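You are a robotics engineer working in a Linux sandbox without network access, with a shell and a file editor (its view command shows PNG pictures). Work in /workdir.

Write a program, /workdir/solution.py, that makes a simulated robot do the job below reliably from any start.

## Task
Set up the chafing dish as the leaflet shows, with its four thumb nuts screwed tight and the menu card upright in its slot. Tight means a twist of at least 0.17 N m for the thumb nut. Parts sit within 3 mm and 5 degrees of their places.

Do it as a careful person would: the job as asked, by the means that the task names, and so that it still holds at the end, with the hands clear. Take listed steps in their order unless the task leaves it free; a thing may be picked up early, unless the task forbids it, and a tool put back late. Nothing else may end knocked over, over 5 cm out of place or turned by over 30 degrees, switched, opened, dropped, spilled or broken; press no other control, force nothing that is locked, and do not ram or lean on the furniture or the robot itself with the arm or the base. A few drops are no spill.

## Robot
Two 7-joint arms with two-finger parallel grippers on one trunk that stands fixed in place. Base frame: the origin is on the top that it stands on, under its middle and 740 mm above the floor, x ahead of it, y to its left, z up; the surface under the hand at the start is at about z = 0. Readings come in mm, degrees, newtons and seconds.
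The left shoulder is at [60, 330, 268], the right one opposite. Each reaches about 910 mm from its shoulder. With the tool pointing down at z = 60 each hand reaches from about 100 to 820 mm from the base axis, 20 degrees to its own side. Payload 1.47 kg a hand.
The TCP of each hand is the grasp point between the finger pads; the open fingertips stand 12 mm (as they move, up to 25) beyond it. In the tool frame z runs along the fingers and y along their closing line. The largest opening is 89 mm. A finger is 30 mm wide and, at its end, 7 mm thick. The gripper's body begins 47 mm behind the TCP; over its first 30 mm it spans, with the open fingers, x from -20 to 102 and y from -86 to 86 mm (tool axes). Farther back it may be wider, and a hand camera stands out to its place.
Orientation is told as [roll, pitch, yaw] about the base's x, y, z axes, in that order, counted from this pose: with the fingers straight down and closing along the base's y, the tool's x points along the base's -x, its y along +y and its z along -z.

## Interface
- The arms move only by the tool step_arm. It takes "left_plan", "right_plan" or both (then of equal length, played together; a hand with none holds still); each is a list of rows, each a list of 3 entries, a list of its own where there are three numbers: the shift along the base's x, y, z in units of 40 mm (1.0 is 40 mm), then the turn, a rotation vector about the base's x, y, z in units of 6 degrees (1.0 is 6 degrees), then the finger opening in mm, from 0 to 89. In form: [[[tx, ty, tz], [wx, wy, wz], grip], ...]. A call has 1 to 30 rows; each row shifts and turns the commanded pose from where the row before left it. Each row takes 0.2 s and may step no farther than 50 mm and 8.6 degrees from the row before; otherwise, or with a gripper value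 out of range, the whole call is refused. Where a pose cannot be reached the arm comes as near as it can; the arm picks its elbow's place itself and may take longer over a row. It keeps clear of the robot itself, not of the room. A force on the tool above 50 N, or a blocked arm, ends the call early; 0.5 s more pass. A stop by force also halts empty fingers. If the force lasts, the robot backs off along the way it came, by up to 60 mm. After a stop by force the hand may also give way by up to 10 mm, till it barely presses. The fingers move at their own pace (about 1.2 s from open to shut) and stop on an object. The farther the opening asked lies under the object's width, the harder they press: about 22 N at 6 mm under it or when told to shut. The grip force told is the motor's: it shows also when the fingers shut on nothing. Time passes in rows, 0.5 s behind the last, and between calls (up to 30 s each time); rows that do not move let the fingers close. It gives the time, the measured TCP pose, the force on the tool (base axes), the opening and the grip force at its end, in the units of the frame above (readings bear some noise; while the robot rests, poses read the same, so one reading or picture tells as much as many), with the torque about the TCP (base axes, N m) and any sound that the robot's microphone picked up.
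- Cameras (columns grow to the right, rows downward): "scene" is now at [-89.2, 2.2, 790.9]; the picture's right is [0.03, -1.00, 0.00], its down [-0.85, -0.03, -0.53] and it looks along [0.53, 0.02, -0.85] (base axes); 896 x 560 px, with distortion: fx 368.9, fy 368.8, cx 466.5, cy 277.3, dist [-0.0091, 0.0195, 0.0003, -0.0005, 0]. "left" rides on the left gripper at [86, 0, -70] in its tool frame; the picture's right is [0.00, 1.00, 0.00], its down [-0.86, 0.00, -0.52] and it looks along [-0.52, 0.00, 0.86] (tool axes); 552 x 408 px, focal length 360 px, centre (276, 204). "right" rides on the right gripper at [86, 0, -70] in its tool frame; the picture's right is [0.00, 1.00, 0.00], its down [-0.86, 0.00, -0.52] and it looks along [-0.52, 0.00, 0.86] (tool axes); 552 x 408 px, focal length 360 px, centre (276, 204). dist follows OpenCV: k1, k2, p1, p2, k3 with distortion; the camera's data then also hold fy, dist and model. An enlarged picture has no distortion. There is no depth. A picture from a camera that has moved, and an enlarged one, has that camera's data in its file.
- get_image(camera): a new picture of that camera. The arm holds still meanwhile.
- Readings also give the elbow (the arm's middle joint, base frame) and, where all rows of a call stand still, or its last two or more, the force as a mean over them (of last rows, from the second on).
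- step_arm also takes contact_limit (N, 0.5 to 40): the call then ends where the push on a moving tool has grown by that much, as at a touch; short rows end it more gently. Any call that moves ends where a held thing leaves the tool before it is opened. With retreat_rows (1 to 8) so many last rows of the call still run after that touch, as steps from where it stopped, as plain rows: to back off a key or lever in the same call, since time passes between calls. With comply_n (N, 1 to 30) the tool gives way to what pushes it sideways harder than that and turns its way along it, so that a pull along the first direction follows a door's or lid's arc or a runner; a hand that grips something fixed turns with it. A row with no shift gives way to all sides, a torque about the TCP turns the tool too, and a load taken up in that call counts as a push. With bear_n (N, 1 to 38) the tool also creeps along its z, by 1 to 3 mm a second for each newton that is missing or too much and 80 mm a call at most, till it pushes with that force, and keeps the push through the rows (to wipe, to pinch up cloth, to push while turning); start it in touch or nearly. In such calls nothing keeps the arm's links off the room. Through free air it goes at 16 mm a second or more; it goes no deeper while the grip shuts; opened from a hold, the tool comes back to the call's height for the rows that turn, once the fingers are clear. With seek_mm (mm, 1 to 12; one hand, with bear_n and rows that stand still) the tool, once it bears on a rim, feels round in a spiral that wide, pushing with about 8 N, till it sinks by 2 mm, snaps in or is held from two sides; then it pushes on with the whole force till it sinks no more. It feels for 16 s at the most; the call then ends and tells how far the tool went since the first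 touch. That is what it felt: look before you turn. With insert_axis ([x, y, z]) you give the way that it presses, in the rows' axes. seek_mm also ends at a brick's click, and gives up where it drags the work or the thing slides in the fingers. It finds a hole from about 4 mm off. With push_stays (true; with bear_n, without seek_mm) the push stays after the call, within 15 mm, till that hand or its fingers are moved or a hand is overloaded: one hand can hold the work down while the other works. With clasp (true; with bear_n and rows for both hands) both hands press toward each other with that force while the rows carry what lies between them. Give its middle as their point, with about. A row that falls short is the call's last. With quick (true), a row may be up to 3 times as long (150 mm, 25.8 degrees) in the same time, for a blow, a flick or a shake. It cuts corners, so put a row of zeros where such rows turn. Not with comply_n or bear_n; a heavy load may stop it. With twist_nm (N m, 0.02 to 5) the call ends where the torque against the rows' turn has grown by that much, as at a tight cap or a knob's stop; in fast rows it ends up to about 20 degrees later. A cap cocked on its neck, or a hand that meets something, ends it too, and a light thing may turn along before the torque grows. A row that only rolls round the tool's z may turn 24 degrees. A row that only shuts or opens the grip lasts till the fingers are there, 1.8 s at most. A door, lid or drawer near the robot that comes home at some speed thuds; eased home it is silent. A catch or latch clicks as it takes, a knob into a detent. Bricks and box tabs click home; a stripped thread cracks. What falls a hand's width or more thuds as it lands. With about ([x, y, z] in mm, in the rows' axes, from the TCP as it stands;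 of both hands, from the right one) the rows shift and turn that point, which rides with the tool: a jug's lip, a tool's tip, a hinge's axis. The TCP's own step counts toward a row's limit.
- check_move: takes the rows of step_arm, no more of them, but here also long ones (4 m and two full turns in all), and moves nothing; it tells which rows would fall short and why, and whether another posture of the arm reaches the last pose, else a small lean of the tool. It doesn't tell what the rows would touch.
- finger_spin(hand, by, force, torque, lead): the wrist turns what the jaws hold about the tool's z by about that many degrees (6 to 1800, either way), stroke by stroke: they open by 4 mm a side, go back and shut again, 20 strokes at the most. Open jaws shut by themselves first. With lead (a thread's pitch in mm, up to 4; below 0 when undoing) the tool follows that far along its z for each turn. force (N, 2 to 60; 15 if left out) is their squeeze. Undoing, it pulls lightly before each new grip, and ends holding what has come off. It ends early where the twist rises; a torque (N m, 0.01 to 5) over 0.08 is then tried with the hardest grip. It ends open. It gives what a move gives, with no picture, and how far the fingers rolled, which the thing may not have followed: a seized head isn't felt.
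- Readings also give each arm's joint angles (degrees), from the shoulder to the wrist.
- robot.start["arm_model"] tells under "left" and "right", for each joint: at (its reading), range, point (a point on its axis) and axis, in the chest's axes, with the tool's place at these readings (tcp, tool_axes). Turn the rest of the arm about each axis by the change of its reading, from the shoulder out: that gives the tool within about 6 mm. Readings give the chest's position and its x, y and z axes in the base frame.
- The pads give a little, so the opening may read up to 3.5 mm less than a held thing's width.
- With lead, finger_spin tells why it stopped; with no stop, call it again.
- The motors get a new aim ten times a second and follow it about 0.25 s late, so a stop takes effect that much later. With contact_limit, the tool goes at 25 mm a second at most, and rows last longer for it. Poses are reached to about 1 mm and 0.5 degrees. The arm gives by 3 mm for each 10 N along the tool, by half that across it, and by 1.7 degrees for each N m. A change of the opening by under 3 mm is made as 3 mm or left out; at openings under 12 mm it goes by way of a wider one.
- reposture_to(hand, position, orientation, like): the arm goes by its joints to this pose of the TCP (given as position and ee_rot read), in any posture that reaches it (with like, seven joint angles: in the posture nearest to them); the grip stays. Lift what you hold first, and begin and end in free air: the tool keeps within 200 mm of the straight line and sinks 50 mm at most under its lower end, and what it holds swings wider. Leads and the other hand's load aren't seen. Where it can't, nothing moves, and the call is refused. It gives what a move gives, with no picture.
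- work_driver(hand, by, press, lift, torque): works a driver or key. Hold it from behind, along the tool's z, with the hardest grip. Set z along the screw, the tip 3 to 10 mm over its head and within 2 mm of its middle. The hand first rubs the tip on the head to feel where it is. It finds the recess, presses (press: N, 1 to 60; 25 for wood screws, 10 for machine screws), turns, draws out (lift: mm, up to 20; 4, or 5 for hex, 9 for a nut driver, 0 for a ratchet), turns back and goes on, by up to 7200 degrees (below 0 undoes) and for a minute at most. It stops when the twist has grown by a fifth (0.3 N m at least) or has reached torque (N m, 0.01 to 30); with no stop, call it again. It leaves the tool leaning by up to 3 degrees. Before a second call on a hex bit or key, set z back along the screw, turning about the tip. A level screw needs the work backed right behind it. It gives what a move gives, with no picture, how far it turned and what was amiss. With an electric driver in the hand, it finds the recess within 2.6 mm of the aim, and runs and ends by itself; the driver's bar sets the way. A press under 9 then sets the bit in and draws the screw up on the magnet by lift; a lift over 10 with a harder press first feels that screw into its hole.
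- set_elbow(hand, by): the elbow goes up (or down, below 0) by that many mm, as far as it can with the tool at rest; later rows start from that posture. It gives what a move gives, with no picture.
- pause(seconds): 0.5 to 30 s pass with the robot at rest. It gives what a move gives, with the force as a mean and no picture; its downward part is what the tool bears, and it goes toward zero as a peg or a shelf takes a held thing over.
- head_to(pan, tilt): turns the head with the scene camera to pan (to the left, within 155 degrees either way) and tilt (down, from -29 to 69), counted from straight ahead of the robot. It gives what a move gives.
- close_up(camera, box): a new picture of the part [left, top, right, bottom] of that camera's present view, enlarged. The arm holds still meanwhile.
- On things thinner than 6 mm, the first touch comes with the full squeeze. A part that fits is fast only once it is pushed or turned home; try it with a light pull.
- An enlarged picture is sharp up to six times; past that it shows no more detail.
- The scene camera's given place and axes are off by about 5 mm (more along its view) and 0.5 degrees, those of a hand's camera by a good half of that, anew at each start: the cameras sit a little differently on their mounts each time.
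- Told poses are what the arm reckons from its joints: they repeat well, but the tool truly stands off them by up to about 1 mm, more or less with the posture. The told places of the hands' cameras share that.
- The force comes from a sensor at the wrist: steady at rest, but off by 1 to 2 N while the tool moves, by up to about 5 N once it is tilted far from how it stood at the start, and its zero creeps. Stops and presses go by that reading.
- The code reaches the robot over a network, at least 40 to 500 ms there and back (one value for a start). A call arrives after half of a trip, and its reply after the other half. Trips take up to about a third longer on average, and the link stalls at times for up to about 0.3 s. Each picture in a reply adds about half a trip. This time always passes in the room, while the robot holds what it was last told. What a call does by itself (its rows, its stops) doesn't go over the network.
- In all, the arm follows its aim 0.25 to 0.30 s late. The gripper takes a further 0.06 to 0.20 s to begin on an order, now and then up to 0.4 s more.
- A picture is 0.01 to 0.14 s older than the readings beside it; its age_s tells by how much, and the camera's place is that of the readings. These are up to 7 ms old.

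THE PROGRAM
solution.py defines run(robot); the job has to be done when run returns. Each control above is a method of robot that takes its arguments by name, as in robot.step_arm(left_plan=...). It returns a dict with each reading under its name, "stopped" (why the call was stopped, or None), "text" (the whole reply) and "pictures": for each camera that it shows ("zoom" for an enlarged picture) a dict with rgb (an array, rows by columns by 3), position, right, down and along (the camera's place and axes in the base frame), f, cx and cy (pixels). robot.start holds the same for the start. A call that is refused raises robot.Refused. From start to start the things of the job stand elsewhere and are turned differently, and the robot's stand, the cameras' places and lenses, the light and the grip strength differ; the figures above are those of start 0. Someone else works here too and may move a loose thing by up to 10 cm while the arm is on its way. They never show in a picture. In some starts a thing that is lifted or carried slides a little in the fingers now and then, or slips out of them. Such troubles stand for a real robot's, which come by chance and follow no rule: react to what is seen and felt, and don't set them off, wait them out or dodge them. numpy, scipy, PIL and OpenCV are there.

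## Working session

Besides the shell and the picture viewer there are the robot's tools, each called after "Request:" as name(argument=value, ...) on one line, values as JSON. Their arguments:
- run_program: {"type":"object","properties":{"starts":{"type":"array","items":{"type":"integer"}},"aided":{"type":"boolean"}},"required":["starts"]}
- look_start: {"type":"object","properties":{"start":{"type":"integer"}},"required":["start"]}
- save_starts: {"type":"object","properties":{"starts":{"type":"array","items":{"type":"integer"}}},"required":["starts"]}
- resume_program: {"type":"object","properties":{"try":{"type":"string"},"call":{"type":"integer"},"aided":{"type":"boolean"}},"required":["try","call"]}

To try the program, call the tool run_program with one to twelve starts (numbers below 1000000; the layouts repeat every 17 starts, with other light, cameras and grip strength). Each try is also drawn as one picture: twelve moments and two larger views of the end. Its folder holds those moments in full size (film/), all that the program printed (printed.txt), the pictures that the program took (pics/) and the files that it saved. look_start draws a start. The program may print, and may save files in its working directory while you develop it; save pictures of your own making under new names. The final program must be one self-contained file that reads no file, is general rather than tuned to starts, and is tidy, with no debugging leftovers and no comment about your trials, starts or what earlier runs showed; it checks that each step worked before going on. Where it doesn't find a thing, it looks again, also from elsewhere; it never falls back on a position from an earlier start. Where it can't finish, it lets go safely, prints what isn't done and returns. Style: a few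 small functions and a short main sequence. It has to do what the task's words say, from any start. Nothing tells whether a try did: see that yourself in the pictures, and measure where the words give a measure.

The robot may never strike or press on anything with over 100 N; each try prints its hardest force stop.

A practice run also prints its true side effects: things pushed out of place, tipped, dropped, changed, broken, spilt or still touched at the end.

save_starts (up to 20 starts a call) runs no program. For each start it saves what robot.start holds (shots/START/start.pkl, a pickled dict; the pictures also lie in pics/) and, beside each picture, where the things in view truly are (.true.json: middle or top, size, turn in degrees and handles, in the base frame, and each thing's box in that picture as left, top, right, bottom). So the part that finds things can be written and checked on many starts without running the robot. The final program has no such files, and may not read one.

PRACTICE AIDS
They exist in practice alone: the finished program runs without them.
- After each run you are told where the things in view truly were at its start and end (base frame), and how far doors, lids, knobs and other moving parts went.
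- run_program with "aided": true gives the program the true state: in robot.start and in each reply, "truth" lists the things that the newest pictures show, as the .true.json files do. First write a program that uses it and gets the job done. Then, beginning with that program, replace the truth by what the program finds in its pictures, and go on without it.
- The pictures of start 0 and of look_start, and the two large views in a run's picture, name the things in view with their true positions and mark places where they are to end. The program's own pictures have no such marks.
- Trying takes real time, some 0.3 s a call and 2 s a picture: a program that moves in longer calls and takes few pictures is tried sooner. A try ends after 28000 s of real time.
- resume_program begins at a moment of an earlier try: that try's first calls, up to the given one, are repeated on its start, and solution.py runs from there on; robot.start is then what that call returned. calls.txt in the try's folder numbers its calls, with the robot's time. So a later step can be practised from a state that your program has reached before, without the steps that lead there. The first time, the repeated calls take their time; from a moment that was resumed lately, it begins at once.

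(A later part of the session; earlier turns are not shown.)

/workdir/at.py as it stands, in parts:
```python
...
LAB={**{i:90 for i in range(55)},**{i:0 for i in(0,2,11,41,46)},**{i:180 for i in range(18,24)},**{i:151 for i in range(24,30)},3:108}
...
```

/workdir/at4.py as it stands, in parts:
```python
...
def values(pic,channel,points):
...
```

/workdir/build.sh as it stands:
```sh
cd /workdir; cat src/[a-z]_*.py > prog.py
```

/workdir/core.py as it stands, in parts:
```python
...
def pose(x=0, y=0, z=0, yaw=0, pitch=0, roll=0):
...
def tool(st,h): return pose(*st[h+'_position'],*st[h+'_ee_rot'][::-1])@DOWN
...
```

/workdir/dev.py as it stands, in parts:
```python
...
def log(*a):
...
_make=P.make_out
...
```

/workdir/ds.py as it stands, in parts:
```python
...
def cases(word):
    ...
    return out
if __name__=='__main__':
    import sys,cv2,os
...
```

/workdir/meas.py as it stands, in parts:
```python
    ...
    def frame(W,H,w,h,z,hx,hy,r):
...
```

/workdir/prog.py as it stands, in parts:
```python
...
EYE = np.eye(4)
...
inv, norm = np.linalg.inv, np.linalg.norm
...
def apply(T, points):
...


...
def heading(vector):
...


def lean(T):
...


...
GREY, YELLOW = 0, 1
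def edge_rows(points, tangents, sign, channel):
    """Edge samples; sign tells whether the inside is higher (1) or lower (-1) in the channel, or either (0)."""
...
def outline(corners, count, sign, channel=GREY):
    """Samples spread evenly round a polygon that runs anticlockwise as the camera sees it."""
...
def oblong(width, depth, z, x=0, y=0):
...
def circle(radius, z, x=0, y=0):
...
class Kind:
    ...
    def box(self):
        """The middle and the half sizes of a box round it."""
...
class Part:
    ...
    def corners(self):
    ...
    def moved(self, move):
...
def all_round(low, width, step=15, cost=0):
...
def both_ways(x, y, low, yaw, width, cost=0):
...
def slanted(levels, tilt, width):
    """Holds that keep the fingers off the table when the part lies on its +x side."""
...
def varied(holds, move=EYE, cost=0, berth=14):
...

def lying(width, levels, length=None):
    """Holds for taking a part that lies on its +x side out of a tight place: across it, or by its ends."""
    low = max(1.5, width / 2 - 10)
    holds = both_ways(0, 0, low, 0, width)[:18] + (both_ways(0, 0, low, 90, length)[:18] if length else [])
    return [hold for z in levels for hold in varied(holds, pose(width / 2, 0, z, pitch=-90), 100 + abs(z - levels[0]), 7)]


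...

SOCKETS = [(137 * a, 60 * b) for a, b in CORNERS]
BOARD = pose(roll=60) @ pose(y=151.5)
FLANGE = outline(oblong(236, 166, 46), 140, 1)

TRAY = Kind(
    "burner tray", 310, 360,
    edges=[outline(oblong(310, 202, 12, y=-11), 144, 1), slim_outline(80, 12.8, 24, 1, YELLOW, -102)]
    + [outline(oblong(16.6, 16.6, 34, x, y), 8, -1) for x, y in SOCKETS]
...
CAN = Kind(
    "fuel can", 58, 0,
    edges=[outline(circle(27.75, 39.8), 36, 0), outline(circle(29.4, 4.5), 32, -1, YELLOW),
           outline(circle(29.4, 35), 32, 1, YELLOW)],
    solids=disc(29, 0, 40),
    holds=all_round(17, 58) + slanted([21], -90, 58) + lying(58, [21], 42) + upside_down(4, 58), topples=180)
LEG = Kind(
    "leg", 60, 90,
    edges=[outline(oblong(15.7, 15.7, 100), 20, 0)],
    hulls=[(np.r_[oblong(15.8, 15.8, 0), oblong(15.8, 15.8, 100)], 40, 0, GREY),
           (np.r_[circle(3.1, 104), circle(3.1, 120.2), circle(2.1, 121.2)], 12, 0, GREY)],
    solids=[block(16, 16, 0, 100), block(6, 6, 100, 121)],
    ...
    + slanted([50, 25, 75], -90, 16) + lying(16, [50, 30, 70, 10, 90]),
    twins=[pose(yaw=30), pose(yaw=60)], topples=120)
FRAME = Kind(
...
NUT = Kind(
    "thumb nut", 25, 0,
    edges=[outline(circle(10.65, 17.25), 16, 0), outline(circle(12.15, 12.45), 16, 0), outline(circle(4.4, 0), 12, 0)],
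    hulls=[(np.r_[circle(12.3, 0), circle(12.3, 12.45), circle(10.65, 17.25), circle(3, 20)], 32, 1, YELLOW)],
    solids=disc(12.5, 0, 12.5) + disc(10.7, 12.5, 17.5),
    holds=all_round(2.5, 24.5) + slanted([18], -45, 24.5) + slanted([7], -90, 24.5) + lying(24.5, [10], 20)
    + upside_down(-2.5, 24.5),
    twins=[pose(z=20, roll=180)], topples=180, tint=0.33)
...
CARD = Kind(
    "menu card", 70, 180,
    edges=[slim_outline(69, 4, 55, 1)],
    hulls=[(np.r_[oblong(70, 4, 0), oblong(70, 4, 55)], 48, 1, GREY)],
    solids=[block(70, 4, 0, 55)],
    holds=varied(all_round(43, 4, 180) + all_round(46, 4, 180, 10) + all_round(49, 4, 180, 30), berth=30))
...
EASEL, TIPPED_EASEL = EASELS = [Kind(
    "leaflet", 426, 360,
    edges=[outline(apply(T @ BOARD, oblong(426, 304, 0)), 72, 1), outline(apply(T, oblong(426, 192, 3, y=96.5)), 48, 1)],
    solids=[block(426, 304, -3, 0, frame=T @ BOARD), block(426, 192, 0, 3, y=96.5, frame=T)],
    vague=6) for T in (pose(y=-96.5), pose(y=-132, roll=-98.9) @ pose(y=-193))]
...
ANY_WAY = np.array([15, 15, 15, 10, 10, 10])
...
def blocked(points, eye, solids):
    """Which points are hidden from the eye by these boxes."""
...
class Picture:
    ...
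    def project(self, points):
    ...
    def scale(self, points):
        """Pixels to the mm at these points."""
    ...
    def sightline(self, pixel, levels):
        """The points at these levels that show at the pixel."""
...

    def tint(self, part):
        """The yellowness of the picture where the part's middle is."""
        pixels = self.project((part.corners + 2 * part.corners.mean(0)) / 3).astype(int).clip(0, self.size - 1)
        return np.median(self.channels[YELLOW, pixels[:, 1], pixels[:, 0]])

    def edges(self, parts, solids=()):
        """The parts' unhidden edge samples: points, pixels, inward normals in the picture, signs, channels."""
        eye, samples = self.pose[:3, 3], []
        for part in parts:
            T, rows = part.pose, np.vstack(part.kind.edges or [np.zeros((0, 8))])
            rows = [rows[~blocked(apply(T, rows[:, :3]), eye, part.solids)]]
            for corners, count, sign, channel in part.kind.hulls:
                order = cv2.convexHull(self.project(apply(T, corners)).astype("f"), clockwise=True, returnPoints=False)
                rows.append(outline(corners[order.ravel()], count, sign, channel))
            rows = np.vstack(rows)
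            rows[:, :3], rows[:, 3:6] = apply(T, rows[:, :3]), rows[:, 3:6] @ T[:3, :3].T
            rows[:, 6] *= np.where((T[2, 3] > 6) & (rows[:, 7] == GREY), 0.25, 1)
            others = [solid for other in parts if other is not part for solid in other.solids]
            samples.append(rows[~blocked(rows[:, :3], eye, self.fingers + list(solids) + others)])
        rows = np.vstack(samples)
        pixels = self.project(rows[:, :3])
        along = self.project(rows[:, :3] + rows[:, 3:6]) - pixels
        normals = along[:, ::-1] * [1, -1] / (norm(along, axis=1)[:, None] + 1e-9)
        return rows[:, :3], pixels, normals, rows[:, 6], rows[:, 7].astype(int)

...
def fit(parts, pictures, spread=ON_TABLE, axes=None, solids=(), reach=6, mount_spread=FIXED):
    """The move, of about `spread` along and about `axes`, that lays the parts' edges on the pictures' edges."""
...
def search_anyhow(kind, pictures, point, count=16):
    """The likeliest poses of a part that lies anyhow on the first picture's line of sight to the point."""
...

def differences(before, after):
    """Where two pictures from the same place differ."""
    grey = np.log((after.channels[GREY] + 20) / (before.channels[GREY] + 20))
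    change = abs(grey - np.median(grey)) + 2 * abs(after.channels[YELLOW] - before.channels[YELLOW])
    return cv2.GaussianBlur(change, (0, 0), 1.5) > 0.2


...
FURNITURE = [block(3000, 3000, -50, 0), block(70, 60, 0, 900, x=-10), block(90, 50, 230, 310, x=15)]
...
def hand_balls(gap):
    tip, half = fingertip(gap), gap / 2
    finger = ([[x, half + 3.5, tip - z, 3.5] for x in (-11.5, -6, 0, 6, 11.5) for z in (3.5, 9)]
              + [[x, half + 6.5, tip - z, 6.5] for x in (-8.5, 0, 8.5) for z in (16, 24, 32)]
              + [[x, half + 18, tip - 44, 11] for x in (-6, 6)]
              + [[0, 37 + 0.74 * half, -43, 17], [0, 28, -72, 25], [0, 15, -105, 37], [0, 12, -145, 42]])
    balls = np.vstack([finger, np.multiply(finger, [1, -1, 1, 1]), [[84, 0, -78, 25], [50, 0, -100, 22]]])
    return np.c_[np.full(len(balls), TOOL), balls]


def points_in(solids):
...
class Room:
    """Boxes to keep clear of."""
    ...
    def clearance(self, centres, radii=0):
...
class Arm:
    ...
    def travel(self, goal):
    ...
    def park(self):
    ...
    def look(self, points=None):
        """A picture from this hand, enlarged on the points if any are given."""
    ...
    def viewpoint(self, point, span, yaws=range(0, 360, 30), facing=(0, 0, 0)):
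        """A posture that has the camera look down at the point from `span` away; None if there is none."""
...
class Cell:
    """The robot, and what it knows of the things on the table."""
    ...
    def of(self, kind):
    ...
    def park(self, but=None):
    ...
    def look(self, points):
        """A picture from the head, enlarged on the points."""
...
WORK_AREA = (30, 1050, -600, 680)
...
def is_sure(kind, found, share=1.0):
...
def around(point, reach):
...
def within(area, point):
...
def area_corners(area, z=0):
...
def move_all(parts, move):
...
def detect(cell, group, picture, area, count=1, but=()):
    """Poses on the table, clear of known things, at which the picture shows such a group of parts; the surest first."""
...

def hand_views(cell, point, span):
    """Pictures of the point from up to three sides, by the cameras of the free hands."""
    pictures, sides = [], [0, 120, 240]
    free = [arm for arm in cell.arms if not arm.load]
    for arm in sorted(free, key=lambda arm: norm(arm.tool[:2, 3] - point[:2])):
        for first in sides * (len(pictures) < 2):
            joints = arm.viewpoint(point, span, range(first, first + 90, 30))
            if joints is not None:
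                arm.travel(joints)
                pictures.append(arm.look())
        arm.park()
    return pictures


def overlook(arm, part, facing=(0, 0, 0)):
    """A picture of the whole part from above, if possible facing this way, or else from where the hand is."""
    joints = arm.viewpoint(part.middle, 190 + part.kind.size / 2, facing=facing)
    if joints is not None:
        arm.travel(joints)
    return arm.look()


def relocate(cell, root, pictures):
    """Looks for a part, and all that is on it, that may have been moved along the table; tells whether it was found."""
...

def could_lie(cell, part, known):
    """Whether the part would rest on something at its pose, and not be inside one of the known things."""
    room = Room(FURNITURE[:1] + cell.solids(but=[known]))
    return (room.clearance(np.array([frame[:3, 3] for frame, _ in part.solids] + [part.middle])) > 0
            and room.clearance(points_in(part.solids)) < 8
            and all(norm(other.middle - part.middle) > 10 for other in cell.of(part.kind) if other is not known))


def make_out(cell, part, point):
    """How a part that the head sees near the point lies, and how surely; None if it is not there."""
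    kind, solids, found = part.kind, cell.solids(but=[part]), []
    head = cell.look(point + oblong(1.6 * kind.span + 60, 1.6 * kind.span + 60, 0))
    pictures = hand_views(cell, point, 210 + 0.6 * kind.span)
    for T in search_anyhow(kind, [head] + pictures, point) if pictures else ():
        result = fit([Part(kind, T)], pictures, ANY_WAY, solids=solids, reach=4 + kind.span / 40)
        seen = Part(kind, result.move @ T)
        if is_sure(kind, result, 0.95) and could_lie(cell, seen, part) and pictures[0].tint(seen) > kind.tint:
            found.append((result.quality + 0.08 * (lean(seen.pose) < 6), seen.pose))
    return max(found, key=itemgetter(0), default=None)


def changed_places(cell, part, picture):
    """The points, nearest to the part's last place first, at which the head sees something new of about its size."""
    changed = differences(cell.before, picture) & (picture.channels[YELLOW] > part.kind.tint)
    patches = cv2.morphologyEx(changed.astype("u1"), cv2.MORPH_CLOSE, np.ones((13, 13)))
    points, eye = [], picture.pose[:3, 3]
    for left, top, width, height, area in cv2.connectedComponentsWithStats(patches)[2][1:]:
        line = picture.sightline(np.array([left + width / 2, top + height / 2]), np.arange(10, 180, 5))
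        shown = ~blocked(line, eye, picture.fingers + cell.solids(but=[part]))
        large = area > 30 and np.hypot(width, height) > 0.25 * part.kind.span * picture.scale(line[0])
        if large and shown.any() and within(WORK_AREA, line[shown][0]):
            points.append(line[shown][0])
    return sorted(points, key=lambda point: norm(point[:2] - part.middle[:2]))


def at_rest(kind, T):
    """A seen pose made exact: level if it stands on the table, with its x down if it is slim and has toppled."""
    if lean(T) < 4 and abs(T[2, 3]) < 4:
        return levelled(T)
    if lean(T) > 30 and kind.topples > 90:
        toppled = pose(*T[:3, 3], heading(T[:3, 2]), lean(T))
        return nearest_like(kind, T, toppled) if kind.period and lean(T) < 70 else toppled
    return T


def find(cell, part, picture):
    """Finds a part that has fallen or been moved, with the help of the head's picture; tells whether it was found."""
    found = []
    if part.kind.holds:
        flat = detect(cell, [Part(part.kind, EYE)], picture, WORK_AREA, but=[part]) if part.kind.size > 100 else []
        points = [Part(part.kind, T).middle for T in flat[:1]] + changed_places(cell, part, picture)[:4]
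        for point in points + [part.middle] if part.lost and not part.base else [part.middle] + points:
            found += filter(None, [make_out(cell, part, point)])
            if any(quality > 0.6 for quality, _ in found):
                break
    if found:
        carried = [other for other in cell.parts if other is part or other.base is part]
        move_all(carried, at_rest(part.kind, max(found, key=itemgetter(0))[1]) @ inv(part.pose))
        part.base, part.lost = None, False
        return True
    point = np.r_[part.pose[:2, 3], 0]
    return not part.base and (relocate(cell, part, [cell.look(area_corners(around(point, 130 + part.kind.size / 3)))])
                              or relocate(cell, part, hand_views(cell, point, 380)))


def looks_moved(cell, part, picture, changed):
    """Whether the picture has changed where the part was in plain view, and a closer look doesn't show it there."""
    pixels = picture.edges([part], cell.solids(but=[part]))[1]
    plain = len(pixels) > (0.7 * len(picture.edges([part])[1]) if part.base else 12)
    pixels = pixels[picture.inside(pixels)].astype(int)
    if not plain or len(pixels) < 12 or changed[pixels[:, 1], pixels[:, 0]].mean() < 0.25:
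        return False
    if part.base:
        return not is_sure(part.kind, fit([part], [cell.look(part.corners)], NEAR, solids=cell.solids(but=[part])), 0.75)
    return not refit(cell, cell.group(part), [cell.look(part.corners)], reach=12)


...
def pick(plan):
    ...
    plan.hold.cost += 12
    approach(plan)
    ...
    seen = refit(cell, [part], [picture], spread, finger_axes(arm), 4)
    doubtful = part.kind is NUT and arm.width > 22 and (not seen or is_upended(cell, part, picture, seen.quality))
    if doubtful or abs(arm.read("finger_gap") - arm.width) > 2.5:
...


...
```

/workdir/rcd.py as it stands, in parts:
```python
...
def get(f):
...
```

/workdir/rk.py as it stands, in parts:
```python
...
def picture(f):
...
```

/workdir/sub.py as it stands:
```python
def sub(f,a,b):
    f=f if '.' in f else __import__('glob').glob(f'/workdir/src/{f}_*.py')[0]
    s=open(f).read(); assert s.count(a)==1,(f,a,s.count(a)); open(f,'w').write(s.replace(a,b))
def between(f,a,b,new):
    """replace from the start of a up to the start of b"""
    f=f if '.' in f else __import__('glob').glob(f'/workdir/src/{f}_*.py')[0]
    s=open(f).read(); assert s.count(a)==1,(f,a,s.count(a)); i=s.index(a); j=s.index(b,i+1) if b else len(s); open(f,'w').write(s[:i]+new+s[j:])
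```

```bash
cd /workdir && cat > /tmp/e1.py <<'E'
from sub import *
sub('d','''              + [[x, half + 18, tip - 44, 11] for x in (-6, 6)]
''','''              + [[x, y, -55, 9] for x, y in ((-12, 22), (20, 22), (28, 6))]
              + [[x, half + 18, tip - 44, 11] for x in (-6, 6)]
''')
between('c','    def tint(self, part):','    def edges(','''    def values(self, channel, points):
        pixels = (self.project(points) - 0.5).astype("f")[None]
        return cv2.remap(self.channels[channel], pixels, None, cv2.INTER_LINEAR, borderMode=cv2.BORDER_REPLICATE)[0]

    def tint(self, part):
        """The yellowness of the picture where the part's middle is."""
        return np.median(self.values(YELLOW, (part.corners + 2 * part.corners.mean(0)) / 3))

    def faces(self, points, normals, share, solids):
        """Which points of a surface are in view and turned to the camera by at least this cosine."""
        views = self.pose[:3, 3] - points
        turned = (views * normals).sum(1) > share * norm(views, axis=1) * norm(normals, axis=1)
        return turned & ~blocked(points, self.pose[:3, 3], self.fingers + solids)

''')
sub('c','''def differences(before, after):''','''def tumbled(kind, T):
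    """Poses of a small part that has its middle as at T, but lies in other ways."""
    middle, ahead = Part(kind, T).middle, heading(T[:3, 2])
    ways = product((0, 45, 90, 140, 180), range(0, 360, 30)) if kind is NUT else product(range(0, 121, 15), [0])
    return [pose(*middle, ahead + yaw, tilt) @ pose(*-kind.box[0]) @ twin
            for tilt, yaw in ways if tilt % 180 or not yaw for twin in [EYE] + kind.twins]


def grain(picture, nut, solids):
    """How well lines in the picture run as the nut's grooves and the rim of its hole would."""
    points, view = apply(nut.pose, KNURL[:, :3]), picture.pose[:3, 3] - nut.middle
    across = np.cross(KNURL[:, 3:6] @ nut.pose[:3, :3].T, view)
    across /= norm(across, axis=1)[:, None] + 1e-9
    ripple, wrong = [abs([1, -2, 1] @ np.log([picture.values(GREY, points + k * step) + 15 for k in (-1, 0, 1)]))
                     for step in (across, np.cross(across, view / norm(view)))]
    return ((ripple - wrong) / (ripple + wrong + 0.2) - 0.05) @ picture.faces(points, points - nut.middle, 0.6, solids)


def lettering(picture, can, solids):
    """How much paler the can's label is along its bold line than where that would be if the can were upended."""
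    ring = np.vstack([circle(29.4, z) for z in range(23, 28)])
    bold, plain = apply(can.pose, ring), apply(can.pose, ring * [1, 1, -1] + CAN_UPENDED[:3, 3])
    shown = picture.faces(bold, (bold + plain) / 2 - can.middle, 0.25, solids)
    shown &= picture.faces(plain, (bold + plain) / 2 - can.middle, 0.25, solids)
    return (picture.values(YELLOW, bold) - picture.values(YELLOW, plain)) @ shown


def differences(before, after):''')
sub('b','''FLANGE = outline(oblong(236, 166, 46), 140, 1)
''','''FLANGE = outline(oblong(236, 166, 46), 140, 1)
KNURL = np.vstack([edge_rows(circle(12.4, z), circle(0, 1), 0, GREY) for z in (2.5, 5, 7.5, 10)]
                  + [outline(circle(radius, 0), 24, 0) for radius in (2.8, 3.5, 4.2)])
CAN_UPENDED = pose(z=39.5, roll=180)
''')
sub('b','upside_down(4, 58), topples=180)','upside_down(4, 58), topples=100)')
sub('b','twins=[pose(yaw=30), pose(yaw=60)], topples=120)','twins=[pose(yaw=30), pose(yaw=60), pose(z=100, roll=180)], topples=120)')
between('b','def lying(','SOCKETS =','''def tight(holds, move=EYE, cost=0):
    """The holds, and at a higher cost the same with the fingers barely open."""
    return varied(holds, move, cost) + varied(holds, move, cost + 25, 8)


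def lying(width, levels, length=None):
    """Holds for taking a part that lies on its +x side out of a tight place: across it, or by its ends."""
    low = max(1.5, width / 2 - 10)
    holds = both_ways(0, 0, low, 0, width)[:18] + (both_ways(0, 0, low, 90, length)[:18] if length else [])
    return [hold for z in levels for hold in tight(holds, pose(width / 2, 0, z, pitch=-90), 100 + abs(z - levels[0]))]


def upside_down(level, width, height):
    """Holds for a round part that stands on its head: for laying it on its side, or else for taking it away."""
    return ([hold for yaw in range(0, 360, 30) for hold in varied(slanted([level], -135, width), pose(yaw=yaw))]
            + tight(all_round(0.4 * height, width, 30), pose(z=height, roll=180), 100))


''')
sub('b','upside_down(4, 58)','upside_down(4, 58, 42)')
sub('b','upside_down(-2.5, 24.5)','upside_down(-2.5, 24.5, 20)')
between('f','def hand_views(','def overlook(','''def hand_views(cell, point, span, zoom=None):
    """Pictures of the point from up to three sides, by the cameras of the free hands."""
    pictures, sides = [], [0, 120, 240]
    free = [arm for arm in cell.arms if not arm.load]
    for far, arm in product((span, span + 100), sorted(free, key=lambda arm: norm(arm.tool[:2, 3] - point[:2]))):
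        for first in sides * (len(pictures) < 2):
            joints = arm.viewpoint(point, far, range(first, first + 90, 30))
            if joints is not None:
                arm.travel(joints)
                pictures.append(arm.look(zoom))
        arm.park()
    return pictures


''')
between('f','def could_lie(','def at_rest(','''def could_lie(cell, part, known):
    """Whether the part would rest on something at its pose, and not be inside one of the known things."""
    room = Room(FURNITURE[:1] + cell.solids(but=[known] + cell.of(EASEL) + cell.of(TIPPED_EASEL)))
    return (room.clearance(np.array([frame[:3, 3] for frame, _ in part.solids] + [part.middle])) > 0
            and room.clearance(points_in(part.solids)) < 8
            and all(norm(other.middle - part.middle) > 10 for other in cell.of(part.kind) if other is not known))


def likeliest(cell, part, starts, pictures):
    """The merit and the pose of the best of the fits that begin at these poses; None if none is good."""
    kind, solids, found = part.kind, cell.solids(but=[part]), []
    for start in [Part(kind, T) for T in starts]:
        result = fit([start], pictures, ANY_WAY, pose(*start.middle), solids, 3 + kind.span / 40)
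        seen = start.moved(result.move)
        if is_sure(kind, result, 0.95) and could_lie(cell, seen, part) and any(p.tint(seen) > kind.tint for p in pictures):
            marks = np.mean([grain(picture, seen, solids) for picture in pictures]) if kind is NUT else 0
            found.append((result.quality + 0.035 * marks + 0.08 * (lean(seen.pose) < 6), seen.pose))
    return max(found, key=itemgetter(0), default=None)


def make_out(cell, part, point):
    """How surely and just how a part that the head sees near the point lies there; None if it is not there."""
    kind, solids = part.kind, cell.solids(but=[part])
    head = cell.look(point + oblong(1, 1, 0) * (1.6 * kind.span + 60))
    views = hand_views(cell, point, 210 + 0.6 * kind.span, point + circle(kind.span + 70, 0))
    best = likeliest(cell, part, search_anyhow(kind, [head] + views, point), views) if views else None
    if best and kind.topples > 90:
        best = likeliest(cell, part, [best[1] @ twin for twin in [EYE] + kind.twins] + tumbled(kind, best[1]), views)
    if best and kind is CAN and sum(lettering(picture, Part(CAN, best[1]), solids) for picture in [head] + views) < 0:
        return best[0], best[1] @ CAN_UPENDED
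    return best


def perches(cell, part, picture, pixel):
    """Where a part that shows at the pixel may lie: at the lowest point in view, or high up on something."""
    solids, line = cell.solids(but=[part]), picture.sightline(pixel, np.arange(10, 180, 5))
    room, line = Room(solids), line[~blocked(line, picture.pose[:3, 3], picture.fingers + solids)]
    high = [point for point in line[12:] if part.kind.size < 100 and room.clearance(point[None] - [0, 0, 20]) < 12]
    return [point for point in list(line[:1]) + high[-1:] if within(WORK_AREA, point)]


def changed_places(cell, part, picture):
    """The points, nearest to the part's last place first, at which the head sees something new of about its size."""
    changed = differences(cell.before, picture) & (picture.channels[YELLOW] > part.kind.tint)
    count, labels = cv2.connectedComponents(cv2.morphologyEx(changed.astype("u1"), cv2.MORPH_CLOSE, np.ones((13, 13))))
    points = []
    for pixels in [np.argwhere(labels == label)[:, ::-1] for label in range(1, count)]:
        extent = np.ptp(pixels, axis=0) / (part.kind.span * picture.scale(part.middle))
        if len(pixels) > 30 and norm(extent) > 0.25:
            for piece in np.array_split(pixels[pixels[:, extent.argmax()].argsort()], min(3, int(norm(extent) + 0.8))):
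                points += perches(cell, part, picture, (piece.min(0) + piece.max(0)) / 2)
    return sorted(points, key=lambda point: norm(point[:2] - part.middle[:2]))


''')
between('f','def find(','def looks_moved(','''def find(cell, part, picture):
    """Finds a part that has fallen or been moved, with the help of the head's picture; tells whether it was found."""
    kind, tried, found = part.kind, [], []
    if kind.holds:
        flat = [] if kind in (LEG, CARD) else detect(cell, [Part(kind, EYE)], picture, WORK_AREA, but=[part])
        points = [Part(kind, T).middle for T in flat[:1]] + changed_places(cell, part, picture)[:5]
        for point in points + [part.middle] if part.lost and not part.base else [part.middle] + points:
            if all(norm(point - other) > kind.span / 5 for other in tried) and all(merit < 0.65 for merit, _ in found):
                tried.append(point)
                found += filter(None, [make_out(cell, part, point)])
    if found:
        carried = [other for other in cell.parts if other is part or other.base is part]
        move_all(carried, at_rest(kind, max(found, key=itemgetter(0))[1]) @ inv(part.pose))
        part.base, part.lost = None, False
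        return True
    point = np.r_[part.pose[:2, 3], 0]
    return kind.size > 100 and not part.base and (
        relocate(cell, part, [cell.look(area_corners(around(point, 130 + kind.size / 3)))])
        or relocate(cell, part, hand_views(cell, point, 380)))


''')
sub('g','doubtful = part.kind is NUT and arm.width > 22 and (','doubtful = part.kind is NUT and lean(part.pose) < 3 and (')
E
PYTHONPATH=. python /tmp/e1.py && sh build.sh && cat > mk.py <<'E'
"""re-runs recorded make_out cases: mk.py WORD"""
import sys,time,warnings; warnings.simplefilter('ignore')
from rcd import *
from ds import cases
from at import LAB
dev.log=lambda *a:None
C=cases(sys.argv[1])
def test(i):
    f,p,q,l,t,tp=C[i]
    try: parts,others,pics,d=get(f)
    except Exception as e: return f'{f} {e!r}'
    part=parts[0]
    cell=P.Cell.__new__(P.Cell); cell.parts=parts+others; cell.look=lambda p:pics[0]; P.hand_views=lambda *a:pics[1:]
    r=dev._make(cell,part,d['a'][0]); seen=r and Part(part.kind,r[1])
    if part.kind is NUT and i<55: t=LAB[i]
    e=r and tp is not None and norm(seen.middle-tp)
    return f"{i}:"+(f'q{r[0]:.2f} l{lean(r[1]):.0f}' if r else "NONE")+f"/{t}"+(f' e{e:.0f}' if e and e<30 else '')
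if __name__=='__main__':
    from multiprocessing import Pool
    print(' | '.join(Pool(2).map(test,list(map(int,sys.argv[2:])) or range(len(C)),1)).replace('q0.','q'))
E
export OMP_NUM_THREADS=1; time python mk.py can; time python mk.py nut
```

```text
0:q71 l1/0 e1 | 1:q76 l2/0 e1 | 2:q80 l1/0 e1 | 3:q74 l0/0 e1 | 4:q86 l2/0 e1 | 5:q66 l20/20 e1 | 6:q80 l1/0 e2 | 7:q80 l1/0 e2 | 8:q67 l1/0 e4 | 9:q85 l177/177 e2 | 10:q70 l90/90 e1 | 11:q70 l91/90 e1 | 12:q71 l1/0 e1
0:q62 l5/0 e2 | 1:q1.15 l85/90 | 2:q53 l14/0 | 3:q1.31 l105/108 e3 | 4:q99 l88/90 e3 | 5:q85 l87/90 e1 | 6:q87 l87/90 e2 | 7:q85 l87/90 e1 | 8:q91 l87/90 e1 | 9:q86 l87/90 e1 | 10:q92 l86/90 e2 | 11:q68 l3/0 | 12:q1.27 l95/90 | 13:q1.29 l94/90 | 14:q82 l84/90 | 15:q1.13 l86/90 | 16:q1.26 l89/90 | 17:q1.16 l87/90 | 18:q93 l171/180 | 19:q90 l175/180 e7 | 20:q91 l175/180 e6 | 21:q88 l173/180 e6 | 22:q84 l165/180 | 23:q94 l177/180 | 24:q1.11 l155/151 e2 | 25:q1.01 l155/151 e3 | 26:q1.00 l152/151 e3 | 27:q96 l152/151 e3 | 28:q98 l151/151 e3 | 29:q98 l153/151 e3 | 30:q1.07 l98/90 | 31:q1.10 l99/90 | 32:q1.05 l98/90 | 33:q1.14 l85/90 | 34:q1.02 l86/90 | 35:q1.08 l85/90 | 36:q1.12 l90/90 | 37:q1.13 l91/90 | 38:q1.25 l92/90 | 39:q1.33 l89/90 e2 | 40:q1.08 l90/90 e3 | 41:q79 l4/0 e1 | 42:q1.17 l89/90 e2 | 43:q1.31 l94/90 e3 | 44:q1.08 l86/90 e3 | 45:q1.30 l85/90 e2 | 46:q80 l3/0 | 47:q1.25 l102/90 | 48:q1.30 l88/90 | 49:q1.32 l87/90 | 50:q1.24 l86/90 | 51:q1.16 l96/90 | 52:q1.11 l90/90 | 53:q1.37 l88/90 | 54:q1.32 l94/90 e2
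real	0m11.948s
user	0m21.562s
sys	0m0.647s

real	1m56.045s
user	3m45.754s
sys	0m2.397s
```

```bash
cd /workdir && export OMP_NUM_THREADS=1; time python mk.py leg; for k in dish lid 'water' frame card; do echo $k; python mk.py $k; done
```

```text
0:q76 l25/25 e1 | 1:q72 l34/33 e2 | 2:q75 l33/33 e1 | 3:q80 l33/33 e1 | 4:q77 l32/32 e1 | 5:q76 l32/32 e1 | 6:q76 l32/32 e1 | 7:q77 l32/32 e1 | 8:q78 l32/32 e1 | 9:q77 l25/25 e1 | 10:q70 l34/33 e1 | 11:q86 l1/0 e2 | 12:q77 l49/50 e1 | 13:q67 l102/102 e4 | 14:q56 l90/None | 15:q53 l85/None | 16:q82 l92/90 e3 | 17:q79 l90/90 e1 | 18:q79 l0/0 e1 | 19:q74 l90/90 e3 | 20:q74 l87/86 e1 | 21:q85 l0/0 e1 | 22:q75 l90/90 e4 | 23:q77 l90/90 e3 | 24:q47 l83/None | 25:q57 l2/0 e22 | 26:NONE/None | 27:q71 l110/110 e2 | 28:q78 l91/90 e4 | 29:q45 l95/None | 30:NONE/90 | 31:q68 l115/113 e4 | 32:q49 l89/88 e23 | 33:q59 l99/113 e8 | 34:q83 l90/90 e3 | 35:q52 l91/None | 36:q71 l100/None | 37:q81 l90/90 e2 | 38:q67 l46/None | 39:q70 l13/None | 40:q76 l42/None | 41:q79 l90/None | 42:q80 l39/None | 43:q73 l19/None | 44:q79 l89/90 e0
dish
0:q87 l2/0 e2 | 1:q88 l1/0 e2 | 2:q87 l4/7 e4 | 3:q90 l1/0 e1 | 4:q91 l0/0 e1 | 5:q87 l4/0 e3 | 6:q70 l2/0 e2
lid
0:q90 l1/0 e1
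water
0:q91 l0/0 e1 | 1:NONE/38 | 2:q87 l12/11 e1 | 3:q89 l11/11 e1 | 4:q94 l0/0 e1 | 5:q1.00 l0/0 e1 | 6:q80 l0/0 e1 | 7:q1.03 l0/0 e1 | 8:q1.00 l0/0 e2
frame
0:q1.05 l0/0 e1 | 1:q96 l18/19 e2 | 2:q98 l16/16 e2 | 3:q95 l16/17 e1 | 4:q98 l0/0 e2 | 5:q1.05 l0/0 e3 | 6:q97 l16/16 e2 | 7:q90 l15/15 e1 | 8:q93 l25/26 e2 | 9:q92 l18/19 e0 | 10:q98 l0/0 e2 | 11:q1.07 l0/0 e2
card
0:q1.02 l0/0 e2 | 1:q1.05 l0/0 e2 | 2:q1.01 l0/0 e2 | 3:NONE/None | 4:q52 l23/None | 5:q86 l1/0 e2 | 6:q53 l16/None | 7:q57 l44/None | 8:q70 l21/None | 9:q63 l40/None | 10:q71 l40/None | 11:q1.04 l0/0 e1
real	1m33.289s
user	2m59.050s
sys	0m2.344s
```

```bash
cd /workdir && ls && wc -l src/* && cat build.sh && cat solution.py
```

```text
__pycache__
ac2.py
acc.py
aid.py
asm.py
at.py
at2.py
at3.py
at4.py
build.sh
cal0.pkl
cn.py
cn2.py
cnt.py
core.py
cr.py
dev.py
devsol.py
ds.py
dv.py
e1.py
ev.sh
exp.py
fake.py
fr.py
fr2.py
fr3.py
gr.py
grid.py
hits.py
iv.sh
kin.py
lay.py
layouts.pkl
ld.py
lg.sh
lgt.py
ll.sh
ln.py
log.txt
mc.py
mc2.py
meas.py
meas2.py
mk.py
mo.py
mont.py
nl.py
ov
pics
pm.py
pn.py
prog.py
qs.py
rcd.py
rec.py
rk.py
runs
shots
sl.py
solution.py
sp.py
src
src_ctx10
src_ctx11
src_ctx12
src_ctx5a
src_ctx7
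src_ctx9
start0
sub.py
sv.py
t1.py
t2.py
t3.py
t4.py
t5.py
tn.py
top.py
tr.py
tune.py
tv.py
v
   76 src/a_geometry.py
  275 src/b_parts.py
  282 src/c_vision.py
  121 src/d_reach.py
  215 src/e_robot.py
  305 src/f_finding.py
  430 src/g_handling.py
  242 src/h_steps.py
   54 src/i_job.py
 2000 total
cd /workdir; cat src/[a-z]_*.py > prog.py
import sys; sys.path.insert(0,'/workdir')
import dev
def run(robot):
    dev.DROP.update(nut=.7,leg=.25,can=.4)
    if dev.start()%17 not in (7,5): dev.nospin()
    dev.full(dev.P.PAN)(robot)
```

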